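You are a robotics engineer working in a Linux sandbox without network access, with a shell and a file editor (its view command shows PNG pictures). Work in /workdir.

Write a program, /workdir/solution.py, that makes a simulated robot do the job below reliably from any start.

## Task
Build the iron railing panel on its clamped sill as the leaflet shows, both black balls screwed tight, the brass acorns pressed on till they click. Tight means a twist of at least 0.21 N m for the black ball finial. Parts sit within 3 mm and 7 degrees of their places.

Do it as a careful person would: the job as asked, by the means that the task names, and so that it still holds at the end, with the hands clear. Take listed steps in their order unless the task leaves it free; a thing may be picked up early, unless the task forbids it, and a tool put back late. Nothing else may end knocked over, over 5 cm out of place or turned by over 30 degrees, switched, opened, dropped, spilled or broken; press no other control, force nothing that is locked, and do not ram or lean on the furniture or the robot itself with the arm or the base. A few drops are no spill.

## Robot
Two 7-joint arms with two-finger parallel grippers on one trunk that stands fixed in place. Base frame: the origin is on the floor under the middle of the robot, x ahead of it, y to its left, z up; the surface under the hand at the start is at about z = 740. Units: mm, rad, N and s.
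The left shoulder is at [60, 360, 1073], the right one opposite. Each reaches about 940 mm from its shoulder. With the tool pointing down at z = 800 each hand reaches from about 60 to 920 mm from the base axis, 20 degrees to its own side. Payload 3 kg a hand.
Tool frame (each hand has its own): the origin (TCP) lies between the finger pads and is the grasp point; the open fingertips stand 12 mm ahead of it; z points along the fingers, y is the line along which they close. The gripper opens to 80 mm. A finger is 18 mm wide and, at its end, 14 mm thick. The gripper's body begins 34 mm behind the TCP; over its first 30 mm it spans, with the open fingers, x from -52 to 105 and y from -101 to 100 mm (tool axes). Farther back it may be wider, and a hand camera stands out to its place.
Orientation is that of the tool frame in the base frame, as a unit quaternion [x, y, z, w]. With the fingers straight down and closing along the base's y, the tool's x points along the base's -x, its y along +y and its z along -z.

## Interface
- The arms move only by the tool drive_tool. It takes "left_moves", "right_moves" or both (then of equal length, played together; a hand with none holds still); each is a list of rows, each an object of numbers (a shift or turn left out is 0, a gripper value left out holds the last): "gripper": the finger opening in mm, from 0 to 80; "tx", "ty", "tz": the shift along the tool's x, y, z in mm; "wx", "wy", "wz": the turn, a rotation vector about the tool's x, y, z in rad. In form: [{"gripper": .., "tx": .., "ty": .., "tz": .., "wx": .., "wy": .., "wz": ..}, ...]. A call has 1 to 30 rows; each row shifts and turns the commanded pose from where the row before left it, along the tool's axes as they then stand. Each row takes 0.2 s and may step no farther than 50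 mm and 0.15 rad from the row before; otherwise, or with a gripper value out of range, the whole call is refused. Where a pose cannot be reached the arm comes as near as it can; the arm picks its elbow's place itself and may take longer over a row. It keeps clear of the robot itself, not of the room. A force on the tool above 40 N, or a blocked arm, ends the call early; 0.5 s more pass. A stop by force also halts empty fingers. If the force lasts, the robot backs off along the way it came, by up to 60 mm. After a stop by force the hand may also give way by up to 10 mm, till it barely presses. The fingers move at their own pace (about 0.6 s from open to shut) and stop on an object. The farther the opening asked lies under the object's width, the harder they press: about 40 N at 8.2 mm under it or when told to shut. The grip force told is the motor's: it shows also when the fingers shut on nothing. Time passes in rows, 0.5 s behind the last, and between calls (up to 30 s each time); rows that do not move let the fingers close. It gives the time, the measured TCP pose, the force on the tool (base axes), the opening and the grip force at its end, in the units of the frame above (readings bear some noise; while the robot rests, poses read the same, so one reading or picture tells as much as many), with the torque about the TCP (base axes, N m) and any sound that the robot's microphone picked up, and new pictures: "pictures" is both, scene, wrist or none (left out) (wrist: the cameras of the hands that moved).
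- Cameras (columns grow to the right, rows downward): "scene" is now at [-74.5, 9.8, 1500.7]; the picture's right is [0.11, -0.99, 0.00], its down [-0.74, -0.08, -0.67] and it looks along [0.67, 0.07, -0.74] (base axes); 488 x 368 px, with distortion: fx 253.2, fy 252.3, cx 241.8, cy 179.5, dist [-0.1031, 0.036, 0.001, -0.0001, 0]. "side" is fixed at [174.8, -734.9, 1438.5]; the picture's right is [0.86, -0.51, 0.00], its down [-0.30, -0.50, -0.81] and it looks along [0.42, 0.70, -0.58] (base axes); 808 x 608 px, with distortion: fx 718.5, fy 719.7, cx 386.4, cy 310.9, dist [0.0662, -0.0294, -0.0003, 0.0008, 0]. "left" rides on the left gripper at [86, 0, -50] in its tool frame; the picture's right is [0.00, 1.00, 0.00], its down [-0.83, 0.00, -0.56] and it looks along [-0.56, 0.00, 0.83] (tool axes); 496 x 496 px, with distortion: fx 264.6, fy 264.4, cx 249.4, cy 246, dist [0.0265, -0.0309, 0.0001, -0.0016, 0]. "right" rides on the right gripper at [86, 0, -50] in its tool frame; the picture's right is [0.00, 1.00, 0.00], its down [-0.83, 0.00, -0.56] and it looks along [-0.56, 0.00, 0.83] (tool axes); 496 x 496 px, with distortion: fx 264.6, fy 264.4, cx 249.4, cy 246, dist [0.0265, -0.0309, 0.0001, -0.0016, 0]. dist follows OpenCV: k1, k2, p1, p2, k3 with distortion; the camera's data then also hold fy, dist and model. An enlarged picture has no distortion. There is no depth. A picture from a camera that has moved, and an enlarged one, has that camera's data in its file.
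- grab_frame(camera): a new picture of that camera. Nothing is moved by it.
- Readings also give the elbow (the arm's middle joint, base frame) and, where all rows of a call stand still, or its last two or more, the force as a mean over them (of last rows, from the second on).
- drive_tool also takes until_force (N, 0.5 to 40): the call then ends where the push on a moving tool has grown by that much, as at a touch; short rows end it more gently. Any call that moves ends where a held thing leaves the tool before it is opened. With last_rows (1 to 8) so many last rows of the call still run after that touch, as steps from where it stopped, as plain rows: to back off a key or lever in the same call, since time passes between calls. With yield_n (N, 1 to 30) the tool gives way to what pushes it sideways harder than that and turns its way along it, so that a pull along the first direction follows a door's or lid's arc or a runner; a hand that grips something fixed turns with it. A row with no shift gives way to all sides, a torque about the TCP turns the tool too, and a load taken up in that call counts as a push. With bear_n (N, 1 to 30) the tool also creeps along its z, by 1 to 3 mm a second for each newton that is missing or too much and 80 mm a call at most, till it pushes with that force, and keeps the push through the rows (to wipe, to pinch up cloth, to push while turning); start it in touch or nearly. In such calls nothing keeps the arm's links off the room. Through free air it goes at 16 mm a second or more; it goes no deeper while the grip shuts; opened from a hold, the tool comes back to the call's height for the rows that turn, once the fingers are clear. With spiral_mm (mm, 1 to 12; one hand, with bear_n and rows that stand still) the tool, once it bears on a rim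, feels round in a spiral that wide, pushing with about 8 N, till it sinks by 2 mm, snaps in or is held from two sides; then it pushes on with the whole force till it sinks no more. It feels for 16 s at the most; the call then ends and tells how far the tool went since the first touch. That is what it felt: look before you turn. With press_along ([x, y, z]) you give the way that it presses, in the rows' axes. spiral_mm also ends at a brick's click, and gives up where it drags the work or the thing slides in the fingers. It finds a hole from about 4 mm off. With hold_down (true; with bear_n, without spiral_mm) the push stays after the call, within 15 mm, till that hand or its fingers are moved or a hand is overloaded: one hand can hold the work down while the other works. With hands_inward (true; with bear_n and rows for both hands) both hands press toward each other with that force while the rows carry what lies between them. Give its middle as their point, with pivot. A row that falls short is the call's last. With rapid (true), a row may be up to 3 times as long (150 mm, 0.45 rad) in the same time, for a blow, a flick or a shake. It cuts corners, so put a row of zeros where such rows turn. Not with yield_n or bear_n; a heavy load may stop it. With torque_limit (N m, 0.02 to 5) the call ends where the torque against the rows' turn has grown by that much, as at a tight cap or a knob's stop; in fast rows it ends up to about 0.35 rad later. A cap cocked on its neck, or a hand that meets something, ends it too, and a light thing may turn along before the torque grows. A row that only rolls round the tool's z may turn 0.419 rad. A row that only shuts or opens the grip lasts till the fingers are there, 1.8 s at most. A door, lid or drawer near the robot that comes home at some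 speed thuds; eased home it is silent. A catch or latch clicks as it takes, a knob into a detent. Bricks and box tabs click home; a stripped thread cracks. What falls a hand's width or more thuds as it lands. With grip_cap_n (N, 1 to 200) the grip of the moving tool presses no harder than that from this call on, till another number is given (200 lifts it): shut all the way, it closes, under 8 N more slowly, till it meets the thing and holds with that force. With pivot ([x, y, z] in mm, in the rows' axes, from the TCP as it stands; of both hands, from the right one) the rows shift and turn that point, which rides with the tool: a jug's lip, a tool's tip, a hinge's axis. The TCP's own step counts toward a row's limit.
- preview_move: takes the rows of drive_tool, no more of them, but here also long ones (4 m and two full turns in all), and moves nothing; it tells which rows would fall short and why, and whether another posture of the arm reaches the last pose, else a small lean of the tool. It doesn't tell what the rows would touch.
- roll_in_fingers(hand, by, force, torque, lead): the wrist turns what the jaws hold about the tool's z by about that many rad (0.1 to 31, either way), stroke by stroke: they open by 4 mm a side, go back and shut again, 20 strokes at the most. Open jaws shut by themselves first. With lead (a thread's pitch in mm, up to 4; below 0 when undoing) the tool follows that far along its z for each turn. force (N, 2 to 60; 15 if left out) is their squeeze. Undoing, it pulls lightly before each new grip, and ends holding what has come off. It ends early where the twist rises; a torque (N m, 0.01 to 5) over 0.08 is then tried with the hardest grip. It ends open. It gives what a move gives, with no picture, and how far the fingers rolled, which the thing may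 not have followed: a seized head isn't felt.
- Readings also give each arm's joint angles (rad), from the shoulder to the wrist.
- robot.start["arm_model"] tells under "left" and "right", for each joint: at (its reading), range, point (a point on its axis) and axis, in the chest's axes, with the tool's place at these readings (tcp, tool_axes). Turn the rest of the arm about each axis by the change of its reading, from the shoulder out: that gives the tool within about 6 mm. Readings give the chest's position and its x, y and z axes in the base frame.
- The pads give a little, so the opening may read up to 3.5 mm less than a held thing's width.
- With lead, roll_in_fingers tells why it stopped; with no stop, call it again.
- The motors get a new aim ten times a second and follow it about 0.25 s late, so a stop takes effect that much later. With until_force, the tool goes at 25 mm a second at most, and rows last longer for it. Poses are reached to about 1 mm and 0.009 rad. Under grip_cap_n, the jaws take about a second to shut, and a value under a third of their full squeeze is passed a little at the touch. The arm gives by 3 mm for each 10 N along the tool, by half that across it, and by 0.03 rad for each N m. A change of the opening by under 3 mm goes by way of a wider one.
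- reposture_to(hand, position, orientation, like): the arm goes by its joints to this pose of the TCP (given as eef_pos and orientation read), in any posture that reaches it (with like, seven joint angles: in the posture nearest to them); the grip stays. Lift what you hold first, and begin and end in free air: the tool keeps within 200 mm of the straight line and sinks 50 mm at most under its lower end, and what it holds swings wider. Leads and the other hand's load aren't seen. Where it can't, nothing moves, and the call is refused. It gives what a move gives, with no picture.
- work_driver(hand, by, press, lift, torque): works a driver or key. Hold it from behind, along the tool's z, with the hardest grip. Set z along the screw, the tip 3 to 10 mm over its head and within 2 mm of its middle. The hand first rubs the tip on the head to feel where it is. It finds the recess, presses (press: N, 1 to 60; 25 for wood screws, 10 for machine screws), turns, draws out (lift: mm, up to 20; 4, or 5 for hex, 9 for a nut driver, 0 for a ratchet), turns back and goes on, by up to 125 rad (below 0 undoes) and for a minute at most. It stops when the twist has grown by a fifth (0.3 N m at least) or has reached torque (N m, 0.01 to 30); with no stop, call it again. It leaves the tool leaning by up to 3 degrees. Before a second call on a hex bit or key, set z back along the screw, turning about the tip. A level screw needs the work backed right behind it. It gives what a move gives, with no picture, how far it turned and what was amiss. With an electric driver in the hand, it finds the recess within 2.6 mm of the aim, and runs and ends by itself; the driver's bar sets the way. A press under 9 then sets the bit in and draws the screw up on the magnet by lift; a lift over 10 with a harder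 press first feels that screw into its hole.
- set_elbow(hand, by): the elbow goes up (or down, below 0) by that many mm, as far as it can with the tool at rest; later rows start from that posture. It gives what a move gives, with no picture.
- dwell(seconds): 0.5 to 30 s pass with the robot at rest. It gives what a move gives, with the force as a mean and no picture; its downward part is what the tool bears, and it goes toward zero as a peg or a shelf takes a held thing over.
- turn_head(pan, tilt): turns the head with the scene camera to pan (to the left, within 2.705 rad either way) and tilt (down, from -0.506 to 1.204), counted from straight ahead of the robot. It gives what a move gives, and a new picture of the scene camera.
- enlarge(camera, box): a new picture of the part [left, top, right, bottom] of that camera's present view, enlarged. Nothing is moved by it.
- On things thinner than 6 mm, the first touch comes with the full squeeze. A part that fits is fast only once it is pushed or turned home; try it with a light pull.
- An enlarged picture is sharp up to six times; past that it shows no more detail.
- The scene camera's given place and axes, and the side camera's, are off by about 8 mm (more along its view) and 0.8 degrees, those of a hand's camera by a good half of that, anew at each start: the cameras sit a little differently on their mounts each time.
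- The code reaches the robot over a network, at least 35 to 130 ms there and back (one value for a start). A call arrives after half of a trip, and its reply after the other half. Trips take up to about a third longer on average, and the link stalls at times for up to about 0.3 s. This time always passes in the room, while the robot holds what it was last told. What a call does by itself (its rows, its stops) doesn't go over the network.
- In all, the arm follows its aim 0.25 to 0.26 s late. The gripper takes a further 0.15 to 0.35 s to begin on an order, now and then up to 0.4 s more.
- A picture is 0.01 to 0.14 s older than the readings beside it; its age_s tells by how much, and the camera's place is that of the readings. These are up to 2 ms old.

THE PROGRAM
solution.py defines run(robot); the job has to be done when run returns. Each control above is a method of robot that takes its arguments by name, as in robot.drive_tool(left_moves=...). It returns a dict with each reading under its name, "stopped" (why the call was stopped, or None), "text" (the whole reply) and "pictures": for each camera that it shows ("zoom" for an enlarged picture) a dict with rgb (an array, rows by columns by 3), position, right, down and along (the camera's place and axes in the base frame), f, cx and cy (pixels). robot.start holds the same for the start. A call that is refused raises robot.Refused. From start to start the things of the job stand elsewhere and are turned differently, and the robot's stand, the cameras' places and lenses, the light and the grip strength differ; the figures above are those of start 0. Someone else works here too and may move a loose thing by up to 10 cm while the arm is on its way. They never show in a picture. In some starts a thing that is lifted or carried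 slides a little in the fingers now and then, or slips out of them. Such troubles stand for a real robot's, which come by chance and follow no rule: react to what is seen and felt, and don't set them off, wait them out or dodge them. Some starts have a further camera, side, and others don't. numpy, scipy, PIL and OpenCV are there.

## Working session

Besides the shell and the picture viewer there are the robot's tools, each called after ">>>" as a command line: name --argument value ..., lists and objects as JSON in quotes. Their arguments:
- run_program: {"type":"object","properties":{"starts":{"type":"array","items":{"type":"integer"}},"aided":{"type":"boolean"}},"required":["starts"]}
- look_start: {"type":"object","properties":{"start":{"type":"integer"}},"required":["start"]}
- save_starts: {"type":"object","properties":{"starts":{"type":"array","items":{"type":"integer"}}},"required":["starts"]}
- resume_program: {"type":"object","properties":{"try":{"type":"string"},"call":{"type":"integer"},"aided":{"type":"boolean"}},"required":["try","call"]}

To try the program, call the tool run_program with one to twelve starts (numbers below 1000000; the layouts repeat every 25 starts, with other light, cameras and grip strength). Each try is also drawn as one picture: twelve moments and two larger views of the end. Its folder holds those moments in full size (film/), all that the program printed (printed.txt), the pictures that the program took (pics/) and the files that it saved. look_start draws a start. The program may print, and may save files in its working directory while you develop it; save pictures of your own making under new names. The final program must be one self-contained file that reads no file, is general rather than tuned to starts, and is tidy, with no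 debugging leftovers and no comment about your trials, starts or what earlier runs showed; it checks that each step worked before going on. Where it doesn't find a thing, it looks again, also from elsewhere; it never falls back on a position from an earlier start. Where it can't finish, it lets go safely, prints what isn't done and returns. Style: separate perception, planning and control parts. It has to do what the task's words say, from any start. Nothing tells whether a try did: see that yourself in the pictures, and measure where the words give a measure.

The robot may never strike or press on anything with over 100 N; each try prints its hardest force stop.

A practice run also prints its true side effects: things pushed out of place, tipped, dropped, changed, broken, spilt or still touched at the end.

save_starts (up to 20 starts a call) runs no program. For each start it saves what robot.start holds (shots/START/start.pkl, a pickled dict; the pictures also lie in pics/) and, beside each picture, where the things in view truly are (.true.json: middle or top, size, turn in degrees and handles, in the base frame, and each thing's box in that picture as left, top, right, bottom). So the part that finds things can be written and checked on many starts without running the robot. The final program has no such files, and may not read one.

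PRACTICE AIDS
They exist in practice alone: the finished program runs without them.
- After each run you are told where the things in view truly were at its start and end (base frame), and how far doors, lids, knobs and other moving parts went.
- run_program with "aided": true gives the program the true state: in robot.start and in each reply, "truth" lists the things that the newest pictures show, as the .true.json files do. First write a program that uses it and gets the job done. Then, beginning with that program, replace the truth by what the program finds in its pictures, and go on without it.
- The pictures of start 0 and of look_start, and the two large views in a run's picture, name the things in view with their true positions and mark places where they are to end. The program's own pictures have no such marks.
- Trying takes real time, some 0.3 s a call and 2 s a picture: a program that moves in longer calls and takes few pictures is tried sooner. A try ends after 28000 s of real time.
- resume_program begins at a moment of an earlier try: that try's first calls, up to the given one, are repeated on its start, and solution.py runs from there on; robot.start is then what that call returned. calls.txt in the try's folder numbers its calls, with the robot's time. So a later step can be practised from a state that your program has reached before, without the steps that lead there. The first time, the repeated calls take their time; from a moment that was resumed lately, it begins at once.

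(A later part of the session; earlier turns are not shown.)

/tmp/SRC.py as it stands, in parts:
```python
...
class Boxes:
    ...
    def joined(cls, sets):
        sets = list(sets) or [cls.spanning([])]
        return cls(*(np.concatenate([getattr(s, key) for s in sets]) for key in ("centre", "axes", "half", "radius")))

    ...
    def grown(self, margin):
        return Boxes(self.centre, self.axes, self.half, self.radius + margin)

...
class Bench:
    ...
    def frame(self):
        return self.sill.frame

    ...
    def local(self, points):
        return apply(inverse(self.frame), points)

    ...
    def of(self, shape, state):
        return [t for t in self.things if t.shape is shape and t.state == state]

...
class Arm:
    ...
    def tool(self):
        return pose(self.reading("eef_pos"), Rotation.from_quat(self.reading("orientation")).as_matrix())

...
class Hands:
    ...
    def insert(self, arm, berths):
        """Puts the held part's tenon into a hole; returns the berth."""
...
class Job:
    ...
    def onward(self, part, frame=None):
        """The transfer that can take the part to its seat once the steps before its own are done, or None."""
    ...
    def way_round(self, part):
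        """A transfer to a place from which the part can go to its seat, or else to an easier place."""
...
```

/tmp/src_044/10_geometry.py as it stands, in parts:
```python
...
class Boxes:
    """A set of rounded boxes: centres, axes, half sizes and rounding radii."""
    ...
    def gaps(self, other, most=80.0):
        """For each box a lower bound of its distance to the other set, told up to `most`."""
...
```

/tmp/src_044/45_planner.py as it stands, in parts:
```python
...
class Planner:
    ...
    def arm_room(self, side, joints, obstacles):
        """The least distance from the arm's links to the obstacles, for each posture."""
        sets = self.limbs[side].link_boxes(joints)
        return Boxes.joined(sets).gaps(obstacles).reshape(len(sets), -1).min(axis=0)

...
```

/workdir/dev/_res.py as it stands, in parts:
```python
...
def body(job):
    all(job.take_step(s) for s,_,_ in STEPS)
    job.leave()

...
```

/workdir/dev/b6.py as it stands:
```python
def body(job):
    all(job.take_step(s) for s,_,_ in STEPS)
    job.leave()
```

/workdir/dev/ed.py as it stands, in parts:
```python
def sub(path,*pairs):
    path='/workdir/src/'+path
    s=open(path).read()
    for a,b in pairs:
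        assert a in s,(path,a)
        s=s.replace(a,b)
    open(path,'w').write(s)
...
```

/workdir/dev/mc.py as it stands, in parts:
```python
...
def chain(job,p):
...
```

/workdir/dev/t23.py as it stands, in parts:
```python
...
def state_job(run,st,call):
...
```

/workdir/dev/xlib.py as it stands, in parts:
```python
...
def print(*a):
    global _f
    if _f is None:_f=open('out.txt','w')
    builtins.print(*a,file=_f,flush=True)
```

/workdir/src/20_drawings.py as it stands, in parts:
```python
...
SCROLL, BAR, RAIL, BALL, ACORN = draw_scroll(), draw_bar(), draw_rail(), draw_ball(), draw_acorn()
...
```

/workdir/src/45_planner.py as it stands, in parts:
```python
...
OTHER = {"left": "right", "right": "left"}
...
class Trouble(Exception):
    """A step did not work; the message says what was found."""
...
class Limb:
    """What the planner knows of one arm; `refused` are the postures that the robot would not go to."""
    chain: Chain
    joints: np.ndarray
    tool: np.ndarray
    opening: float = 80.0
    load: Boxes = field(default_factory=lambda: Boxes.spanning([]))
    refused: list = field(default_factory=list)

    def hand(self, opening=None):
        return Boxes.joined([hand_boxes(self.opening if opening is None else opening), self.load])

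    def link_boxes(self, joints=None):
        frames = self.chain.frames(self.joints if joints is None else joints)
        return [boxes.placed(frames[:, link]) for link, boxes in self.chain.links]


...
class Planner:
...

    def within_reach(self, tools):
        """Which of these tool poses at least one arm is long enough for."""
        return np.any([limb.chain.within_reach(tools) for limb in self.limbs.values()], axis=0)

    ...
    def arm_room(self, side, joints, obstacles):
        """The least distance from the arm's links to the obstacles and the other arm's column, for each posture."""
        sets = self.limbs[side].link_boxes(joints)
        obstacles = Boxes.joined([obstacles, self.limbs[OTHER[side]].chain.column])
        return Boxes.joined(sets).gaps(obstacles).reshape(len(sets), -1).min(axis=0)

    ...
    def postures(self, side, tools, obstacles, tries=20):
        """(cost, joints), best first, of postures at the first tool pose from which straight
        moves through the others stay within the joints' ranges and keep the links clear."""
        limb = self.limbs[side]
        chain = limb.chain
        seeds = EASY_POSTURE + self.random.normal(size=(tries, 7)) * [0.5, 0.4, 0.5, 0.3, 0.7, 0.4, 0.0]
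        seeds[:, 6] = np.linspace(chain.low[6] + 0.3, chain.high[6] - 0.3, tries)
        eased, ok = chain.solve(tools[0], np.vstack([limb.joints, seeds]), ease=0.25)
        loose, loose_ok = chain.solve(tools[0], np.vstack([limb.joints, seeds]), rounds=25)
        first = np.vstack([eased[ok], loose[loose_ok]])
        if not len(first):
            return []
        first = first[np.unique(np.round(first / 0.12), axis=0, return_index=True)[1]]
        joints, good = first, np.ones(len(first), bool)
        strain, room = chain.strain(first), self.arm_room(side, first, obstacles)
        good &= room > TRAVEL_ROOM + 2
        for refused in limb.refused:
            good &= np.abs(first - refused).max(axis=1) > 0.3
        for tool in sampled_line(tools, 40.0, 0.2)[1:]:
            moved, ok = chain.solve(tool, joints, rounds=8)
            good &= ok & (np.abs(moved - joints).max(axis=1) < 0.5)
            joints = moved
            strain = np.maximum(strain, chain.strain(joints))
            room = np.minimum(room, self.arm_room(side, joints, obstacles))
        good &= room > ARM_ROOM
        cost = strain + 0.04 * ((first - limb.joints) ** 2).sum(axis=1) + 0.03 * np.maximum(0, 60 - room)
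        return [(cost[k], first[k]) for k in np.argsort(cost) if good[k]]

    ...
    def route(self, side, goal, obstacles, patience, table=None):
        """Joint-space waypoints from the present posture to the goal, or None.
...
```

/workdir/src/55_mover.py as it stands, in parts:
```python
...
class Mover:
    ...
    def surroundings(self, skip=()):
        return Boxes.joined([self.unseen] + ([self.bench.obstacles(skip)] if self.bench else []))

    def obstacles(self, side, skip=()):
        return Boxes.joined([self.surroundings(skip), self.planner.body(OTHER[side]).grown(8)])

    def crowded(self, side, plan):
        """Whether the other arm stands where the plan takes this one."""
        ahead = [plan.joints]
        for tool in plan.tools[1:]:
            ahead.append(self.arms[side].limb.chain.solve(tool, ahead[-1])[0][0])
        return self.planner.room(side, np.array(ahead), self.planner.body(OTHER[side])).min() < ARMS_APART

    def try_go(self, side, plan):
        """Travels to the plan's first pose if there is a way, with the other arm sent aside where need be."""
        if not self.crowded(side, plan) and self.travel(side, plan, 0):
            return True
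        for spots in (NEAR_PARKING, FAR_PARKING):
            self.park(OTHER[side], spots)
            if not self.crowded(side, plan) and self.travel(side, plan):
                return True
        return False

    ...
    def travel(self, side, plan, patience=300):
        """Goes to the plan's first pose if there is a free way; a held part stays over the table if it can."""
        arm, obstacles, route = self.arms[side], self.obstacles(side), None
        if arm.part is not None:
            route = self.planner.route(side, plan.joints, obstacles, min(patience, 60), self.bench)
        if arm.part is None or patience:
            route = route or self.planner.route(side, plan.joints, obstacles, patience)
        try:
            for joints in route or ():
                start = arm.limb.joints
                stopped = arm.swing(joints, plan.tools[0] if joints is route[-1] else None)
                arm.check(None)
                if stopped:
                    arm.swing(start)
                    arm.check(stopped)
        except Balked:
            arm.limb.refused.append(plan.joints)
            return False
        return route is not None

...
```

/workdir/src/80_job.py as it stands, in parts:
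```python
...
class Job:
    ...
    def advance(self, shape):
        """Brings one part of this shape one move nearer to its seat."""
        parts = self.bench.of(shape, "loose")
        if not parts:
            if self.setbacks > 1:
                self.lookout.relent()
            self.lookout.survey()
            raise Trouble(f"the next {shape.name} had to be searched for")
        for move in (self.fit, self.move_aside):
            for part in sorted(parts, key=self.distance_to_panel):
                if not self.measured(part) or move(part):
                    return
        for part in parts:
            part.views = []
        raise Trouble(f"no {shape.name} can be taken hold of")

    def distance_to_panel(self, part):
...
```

```bash
cd /workdir/dev; cat > /tmp/a2.py <<'E'
import sys; sys.path.insert(0,'/workdir/dev')
from t23 import *
job=state_job(47,235,409);b=job.bench;P=job.mover.planner
r=job.arms['right'].limb;l=job.arms['left'].limb
print(r.joints,r.tool[:3,3],l.joints)
p=min(b.of(SCROLL,'loose'),key=lambda t:np.linalg.norm(b.local(t.middle)-(-203,-302,8)))
t=job.onward(p);print(t.side,t.cost,t.taking.joints)
print('crowded',job.mover.crowded('left',t.taking))
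A=P.body('left',t.taking.joints);B=P.body('right')
for k in range(7):
    one=Boxes(B.centre[k:k+1],B.axes[k:k+1],B.half[k:k+1],B.radius[k:k+1]);print(k,B.centre[k],A.gaps(one,400.).round()[:8],A.gaps(one,400.).min())
print('route',P.route('left',t.taking.joints,job.mover.obstacles('left'),300))
w=job.way_round(p);print(w and (w.side,w.cost,w.berth.kind,b.local(w.berth.frame[:3,3])))
E
python3 /tmp/a2.py; grep -n "def gaps" -A22 ../src/10_geometry.py; grep -n "mover.go\|try_go\|\.travel(\|\.park(" ../src/*.py | cut -c1-170
```

```text
[-0.46 -1.02 -0.27  2.63 -0.23  1.52 -0.59] [ 230.3 -560.4 1159.4] [ 0.08 -0.96 -0.01  2.7  -0.01  1.4   0.07]
left 6.711479964883691 [ 1.31  0.82 -0.09  1.55  0.1   0.77  1.87]
crowded True
0 [-109.33 -276.84 1188.07] [350. 270. 194. 132. 152. 220. 400. 400.] 131.79260257325473
1 [-154.7  -279.46 1305.26] [317. 257. 250. 238. 327. 384. 400. 400.] 238.06809661626528
2 [ -73.15 -356.96 1380.11] [395. 343. 303. 284. 326. 335. 400. 400.] 283.8675779959566
3 [ 116.87 -399.81 1371.  ] [397. 346. 271. 258. 298. 255. 400. 400.] 255.1125042934803
4 [ 174.9  -483.73 1366.29] [400. 400. 301. 293. 307. 258. 400. 400.] 258.2101155337279
5 [ 229.96 -559.74 1359.06] [400. 400. 376. 333. 332. 268. 400. 400.] 267.5447336841275
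6 [ 230.5  -607.66 1156.34] [400. 400. 400. 328. 328. 265. 400. 400.] 265.1969718530187
route [array([ 1.31,  0.82, -0.09,  1.55,  0.1 ,  0.77,  1.87])]
('left', np.float64(3.0843850274301032), 'table', array([-140.  , -275.5 ,    7.75]))
134:    def gaps(self, other, most=80.0):
135-        """For each box a lower bound of its distance to the other set, told up to `most`."""
136-        out = np.full(len(self), most)
137-        if not len(self) or not len(other):
138-            return out
139-        local = np.einsum("nmi,mij->nmj", self.centre[:, None] - other.centre[None], other.axes)
140-        outside = local - np.clip(local, -other.half, other.half)
141-        reach = np.linalg.norm(self.half, axis=1) + self.radius
142-        i, j = np.nonzero(np.linalg.norm(outside, axis=2) - reach[:, None] - other.radius < most)
143-        if not len(i):
144-            return out
145-        mine, theirs = self.axes[i].transpose(0, 2, 1), other.axes[j].transpose(0, 2, 1)
146-        offset = self.centre[i] - other.centre[j]
147-        line = offset
148-        for _ in range(2):
149-            near = np.einsum("pk,pki->pi", np.clip(np.einsum("pi,pki->pk", line, theirs),
150-                                                   -other.half[j], other.half[j]), theirs)
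151-            line = offset + np.einsum("pk,pki->pi", np.clip(np.einsum("pi,pki->pk", near - offset, mine),
152-                                                            -self.half[i], self.half[i]), mine)
153-        crossed = np.cross(mine[:, :, None], theirs[:, None]).reshape(-1, 9, 3)
154-        ways = np.concatenate([mine, theirs, crossed, (line - near)[:, None]], axis=1)
155-        length = np.linalg.norm(ways, axis=2)
156-        ways = ways / np.maximum(length, 1e-9)[..., None]
../src/55_mover.py:32:    def try_go(self, side, plan):
../src/55_mover.py:34:        if not self.crowded(side, plan) and self.travel(side, plan, 0):
../src/55_mover.py:37:            self.park(OTHER[side], spots)
../src/55_mover.py:38:            if not self.crowded(side, plan) and self.travel(side, plan):
../src/55_mover.py:43:        if not self.try_go(side, plan):
../src/55_mover.py:87:        return plan is not None and self.travel(side, plan)
../src/60_eyes.py:124:            if plan is not None and (self.mover.travel(side, plan, 100) if gently else self.mover.try_go(side, plan)):
../src/70_setup.py:22:            self.mover.park(side)
../src/70_setup.py:128:            self.mover.park(side)
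../src/75_hands.py:21:        self.mover.go(arm.side, transfer.taking)
../src/75_hands.py:57:        self.mover.go(side, plan)
../src/75_hands.py:91:            self.mover.go(arm.side, plan)
../src/75_hands.py:119:        if landing is None or not self.mover.try_go(arm.side, landing[0]):
../src/75_hands.py:173:        self.mover.park(OTHER[arm.side])
../src/75_hands.py:175:        self.mover.go(arm.side, plan)
../src/75_hands.py:186:            self.mover.park(OTHER[arm.side])
../src/75_hands.py:246:        if not self.mover.try_go(arm.side, plan):
../src/80_job.py:238:        self.mover.park(arm.side)
../src/80_job.py:304:            self.mover.park(side)
```

```bash
cd /workdir/dev; cat > /tmp/ed2.py <<'E'
from ed import *
sub('45_planner.py',
('''`refused` are the postures that the robot would not go to."""''','''`barred` are the postures that it did not get into."""'''),
("    refused: list = field(default_factory=list)\n","    barred: list = field(default_factory=list)\n"),
('''        """The least distance from the arm's links to the obstacles and the other arm's column, for each posture."""
        sets = self.limbs[side].link_boxes(joints)
        obstacles = Boxes.joined([obstacles, self.limbs[OTHER[side]].chain.column])
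''','''        """The least distance from the arm's links to the obstacles, for each posture."""
        sets = self.limbs[side].link_boxes(joints)
'''),
("""        chain = limb.chain
        seeds = EASY""","""        chain = limb.chain
        obstacles = Boxes.joined([obstacles, self.limbs[OTHER[side]].chain.column])
        seeds = EASY"""),
("        for refused in limb.refused:\n            good &= np.abs(first - refused).max(axis=1) > 0.3\n",
 "        for barred in limb.barred:\n            good &= np.abs(first - barred).max(axis=1) > 0.3\n"),
("""    def within_reach(self, tools):
        \"\"\"Which of these tool poses at least""","""    def lift_bars(self):
        for limb in self.limbs.values():
            limb.barred.clear()

    def within_reach(self, tools):
        \"\"\"Which of these tool poses at least"""))
sub('55_mover.py',
("        except Balked:\n            arm.limb.refused.append(plan.joints)\n            return False\n","        except Balked:\n            return False\n"),
("""        return Boxes.joined([self.surroundings(skip), self.planner.body(OTHER[side]).grown(8)])
""","""        column = self.arms[OTHER[side]].limb.chain.column
        return Boxes.joined([self.surroundings(skip), self.planner.body(OTHER[side]).grown(8), column])
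"""),
("""                return True
        return False

    def go(""","""                return True
        self.arms[side].limb.barred.append(plan.joints)
        return False

    def go("""))
sub('80_job.py',
("""        for part in parts:
            part.views = []
        raise Trouble(f"no {shape.name} can""","""        for part in parts:
            part.views = []
        self.mover.planner.lift_bars()
        raise Trouble(f"no {shape.name} can"""))
E
PYTHONPATH=. python3 /tmp/ed2.py; python3 /tmp/a2.py; grep -n "obstacles(" ../src/60_eyes.py ../src/70_setup.py | cut -c1-200; sed -n 100,132p ../src/60_eyes.py; python3 res.py 45:235:309 b6.py
```

```text
[-0.46 -1.02 -0.27  2.63 -0.23  1.52 -0.59] [ 230.3 -560.4 1159.4] [ 0.08 -0.96 -0.01  2.7  -0.01  1.4   0.07]
left 6.711479964883691 [ 1.31  0.82 -0.09  1.55  0.1   0.77  1.87]
crowded False
0 [-109.33 -276.84 1188.07] [350. 270. 194. 132. 152. 220. 400. 400.] 131.79260257325473
1 [-154.7  -279.46 1305.26] [317. 257. 250. 238. 327. 384. 400. 400.] 238.06809661626528
2 [ -73.15 -356.96 1380.11] [395. 343. 303. 284. 326. 335. 400. 400.] 283.8675779959566
3 [ 116.87 -399.81 1371.  ] [397. 346. 271. 258. 298. 255. 400. 400.] 255.1125042934803
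4 [ 174.9  -483.73 1366.29] [400. 400. 301. 293. 307. 258. 400. 400.] 258.2101155337279
5 [ 229.96 -559.74 1359.06] [400. 400. 376. 333. 332. 268. 400. 400.] 267.5447336841275
6 [ 230.5  -607.66 1156.34] [400. 400. 400. 328. 328. 265. 400. 400.] 265.1969718530187
route [array([ 1.31,  0.82, -0.09,  1.55,  0.1 ,  0.77,  1.87])]
('left', np.float64(3.0843850274301032), 'table', array([-140.  , -275.5 ,    7.75]))
class Lookout:
    """Takes the hands' cameras to where they can find and measure the parts."""

    def __init__(self, mover, eyes):
        self.mover, self.eyes, self.arms = mover, eyes, mover.arms
        self.least_match = 0.55
        self.surveys = self.alarms = 0

    @property
    def bench(self):
        return self.mover.bench

    def free_sides(self, point):
        """The empty hands, the nearer one first."""
        return sorted((side for side, arm in self.arms.items() if arm.part is None),
                      key=lambda side: np.linalg.norm(point - self.arms[side].limb.chain.points[1]))

    def look(self, point, half, options, obstacles, sides=None, gently=False):
        """A view of the point from the best of the options, as a list that is empty if no hand gets there.

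        `gently` leaves the other arm where it is."""
        for side in sides or self.free_sides(point):
            self.arms[side].open_wide()
            plan = self.mover.planner.choose(side, options, obstacles)
            if plan is not None and (self.mover.travel(side, plan, 100) if gently else self.mover.try_go(side, plan)):
                return [self.eyes.take(side, point, half)]
        return []

    def overview(self, point, sides=None, lean=0.1):
        """A wide view down on this point, as a list of one or none."""
        options = [(abs(tip) * 3 + abs(heading) + (distance - 380) / 60,
                    [self.eyes.viewpoint(point, distance, heading, lean + tip)], None)
                   for tip in (0, 0.2, 0.4, -0.2) for heading in (0, 0.6, -0.6) for distance in (380, 440)]
```

>>> resume_program --try "045_start235" --call 309

```text
start 235: the program ran to its end; ended at 2100 s after 772 calls; force stops 0; side effects: none; picture: runs/048_start235/film.png
truly, at the start (base frame, mm): twisted bar middle [555.0, 415.0, 835.0], turned -90.0 degrees; twisted bar middle [555.0, 355.0, 835.0], turned -90.0 degrees; twisted bar middle [555.0, 295.0, 835.0], turned -90.0 degrees; plain end post middle [455.0, 385.0, 834.0], turned -90.0 degrees; plain end post middle [455.0, 325.0, 834.0], turned -90.0 degrees; heart scroll middle [576.0, -108.0, 750.0], turned -127.0 degrees; heart scroll middle [422.0, -281.0, 748.0], turned -12.0 degrees; heart scroll middle [332.0, 35.0, 748.0], turned -5.0 degrees; heart scroll middle [313.0, -283.0, 748.0], turned -51.0 degrees; punched top rail middle [412.0, 51.0, 753.0], turned -93.0 degrees; black ball finial middle [468.0, 124.0, 759.0], turned 55.0 degrees; black ball finial middle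 [662.0, 73.0, 759.0], turned -97.0 degrees; brass acorn finial middle [666.0, -167.0, 761.0], turned 153.0 degrees; brass acorn finial middle [471.0, -486.0, 761.0], turned -135.0 degrees; brass acorn finial middle [311.0, -110.0, 761.0], turned -89.0 degrees; leaflet middle [822.0, -48.0, 873.0], turned -85.0 degrees
truly, at the end (base frame, mm): twisted bar middle [515.0, 95.0, 836.0], turned -90.0 degrees; twisted bar middle [515.0, -55.0, 836.0], turned -90.0 degrees; twisted bar middle [515.0, 20.0, 836.0], turned -90.0 degrees; plain end post middle [515.0, -130.0, 835.0], turned -91.0 degrees; plain end post middle [515.0, 170.0, 835.0], turned -90.0 degrees; heart scroll middle [515.0, 58.0, 793.0], turned 90.0 degrees; heart scroll middle [515.0, -93.0, 793.0], turned -90.0 degrees; heart scroll middle [515.0, 132.0, 793.0], turned -90.0 degrees; heart scroll middle [515.0, -18.0, 793.0], turned 90.0 degrees; punched top rail middle [515.0, 20.0, 908.0], turned -90.0 degrees; black ball finial middle [515.0, 170.0, 931.0], turned -177.0 degrees; black ball finial middle [515.0, -130.0, 931.0], turned -131.0 degrees; brass acorn finial middle [515.0, -55.0, 934.0], turned 130.0 degrees; brass acorn finial middle [515.0, 95.0, 934.0], turned 68.0 degrees; brass acorn finial middle [515.0, 20.0, 934.0], turned -111.0 degrees
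Setback: the rail has slipped in the left hand.
The panel is built.
```

```bash
cd /workdir; cat dev/final.py; python3 dev/final.py /workdir/solution.py; wc -l solution.py; grep -n "log(\|checkpoint\|open(\|pickle" solution.py; rm -rf /tmp/src_049; cp -r src /tmp/src_049; cp solution.py /tmp/final_049.py
```

```text
# builds the tidy single file from src/ (without the development logging); usage: final.py OUT
import ast,glob,re,sys,builtins
parts=[]
for f in sorted(glob.glob('/workdir/src/[0-9]*.py')):
    s=open(f).read()
    s=s.replace('        finally:\n            checkpoint(self)\n','')
    parts.append('\n'.join(l for l in s.rstrip('\n').split('\n') if not re.match(r'\s*log\(',l)))
s='\n\n\n'.join(parts)+'\n'
tree=ast.parse(s)
open(sys.argv[1],'w').write(s)
loads={n.id for n in ast.walk(tree) if isinstance(n,ast.Name) and isinstance(n.ctx,ast.Load)}
attrs={n.attr for n in ast.walk(tree) if isinstance(n,ast.Attribute) and isinstance(n.ctx,ast.Load)}
stores={n.id for n in ast.walk(tree) if isinstance(n,ast.Name) and isinstance(n.ctx,ast.Store)}
defs={n.name for n in ast.walk(tree) if isinstance(n,(ast.FunctionDef,ast.ClassDef))}
args={n.arg for n in ast.walk(tree) if isinstance(n,ast.arg)}
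imps={(a.asname or a.name) for n in ast.walk(tree) if isinstance(n,(ast.Import,ast.ImportFrom)) for a in n.names}
excs={n.name for n in ast.walk(tree) if isinstance(n,ast.ExceptHandler)}
print('undefined',loads-stores-defs-args-imps-excs-set(dir(builtins)))
print('unused defs',{d for d in (defs|imps|stores)-loads-attrs if not d.startswith('_')})
print('unused attrs',{n.attr for n in ast.walk(tree) if isinstance(n,ast.Attribute) and isinstance(n.ctx,ast.Store)}-attrs)
for fn in ast.walk(tree):
    if isinstance(fn,ast.FunctionDef):
        L={n.id for n in ast.walk(fn) if isinstance(n,ast.Name) and isinstance(n.ctx,ast.Load)}
        S={n.id for n in ast.walk(fn) if isinstance(n,ast.Name) and isinstance(n.ctx,ast.Store)}|{a.arg for a in fn.args.args}
        u=S-L-{'_','self','cls'}
        if u: print('unused in',fn.name,u)
for k,l in enumerate(s.split('\n'),1):
    if len(l)>120: print(k,len(l),l)
print(s.count('\n'),'lines')
undefined set()
unused defs set()
unused attrs set()
3217 lines
3217 solution.py
810:    hue = np.log((pixels[:, ::2] + 1) / (pixels[:, 1:2] + 1))
866:        score = cv2.matchTemplate(np.log(flat.image[..., 1] + flat.image[..., 2] + 0.1), template,
```

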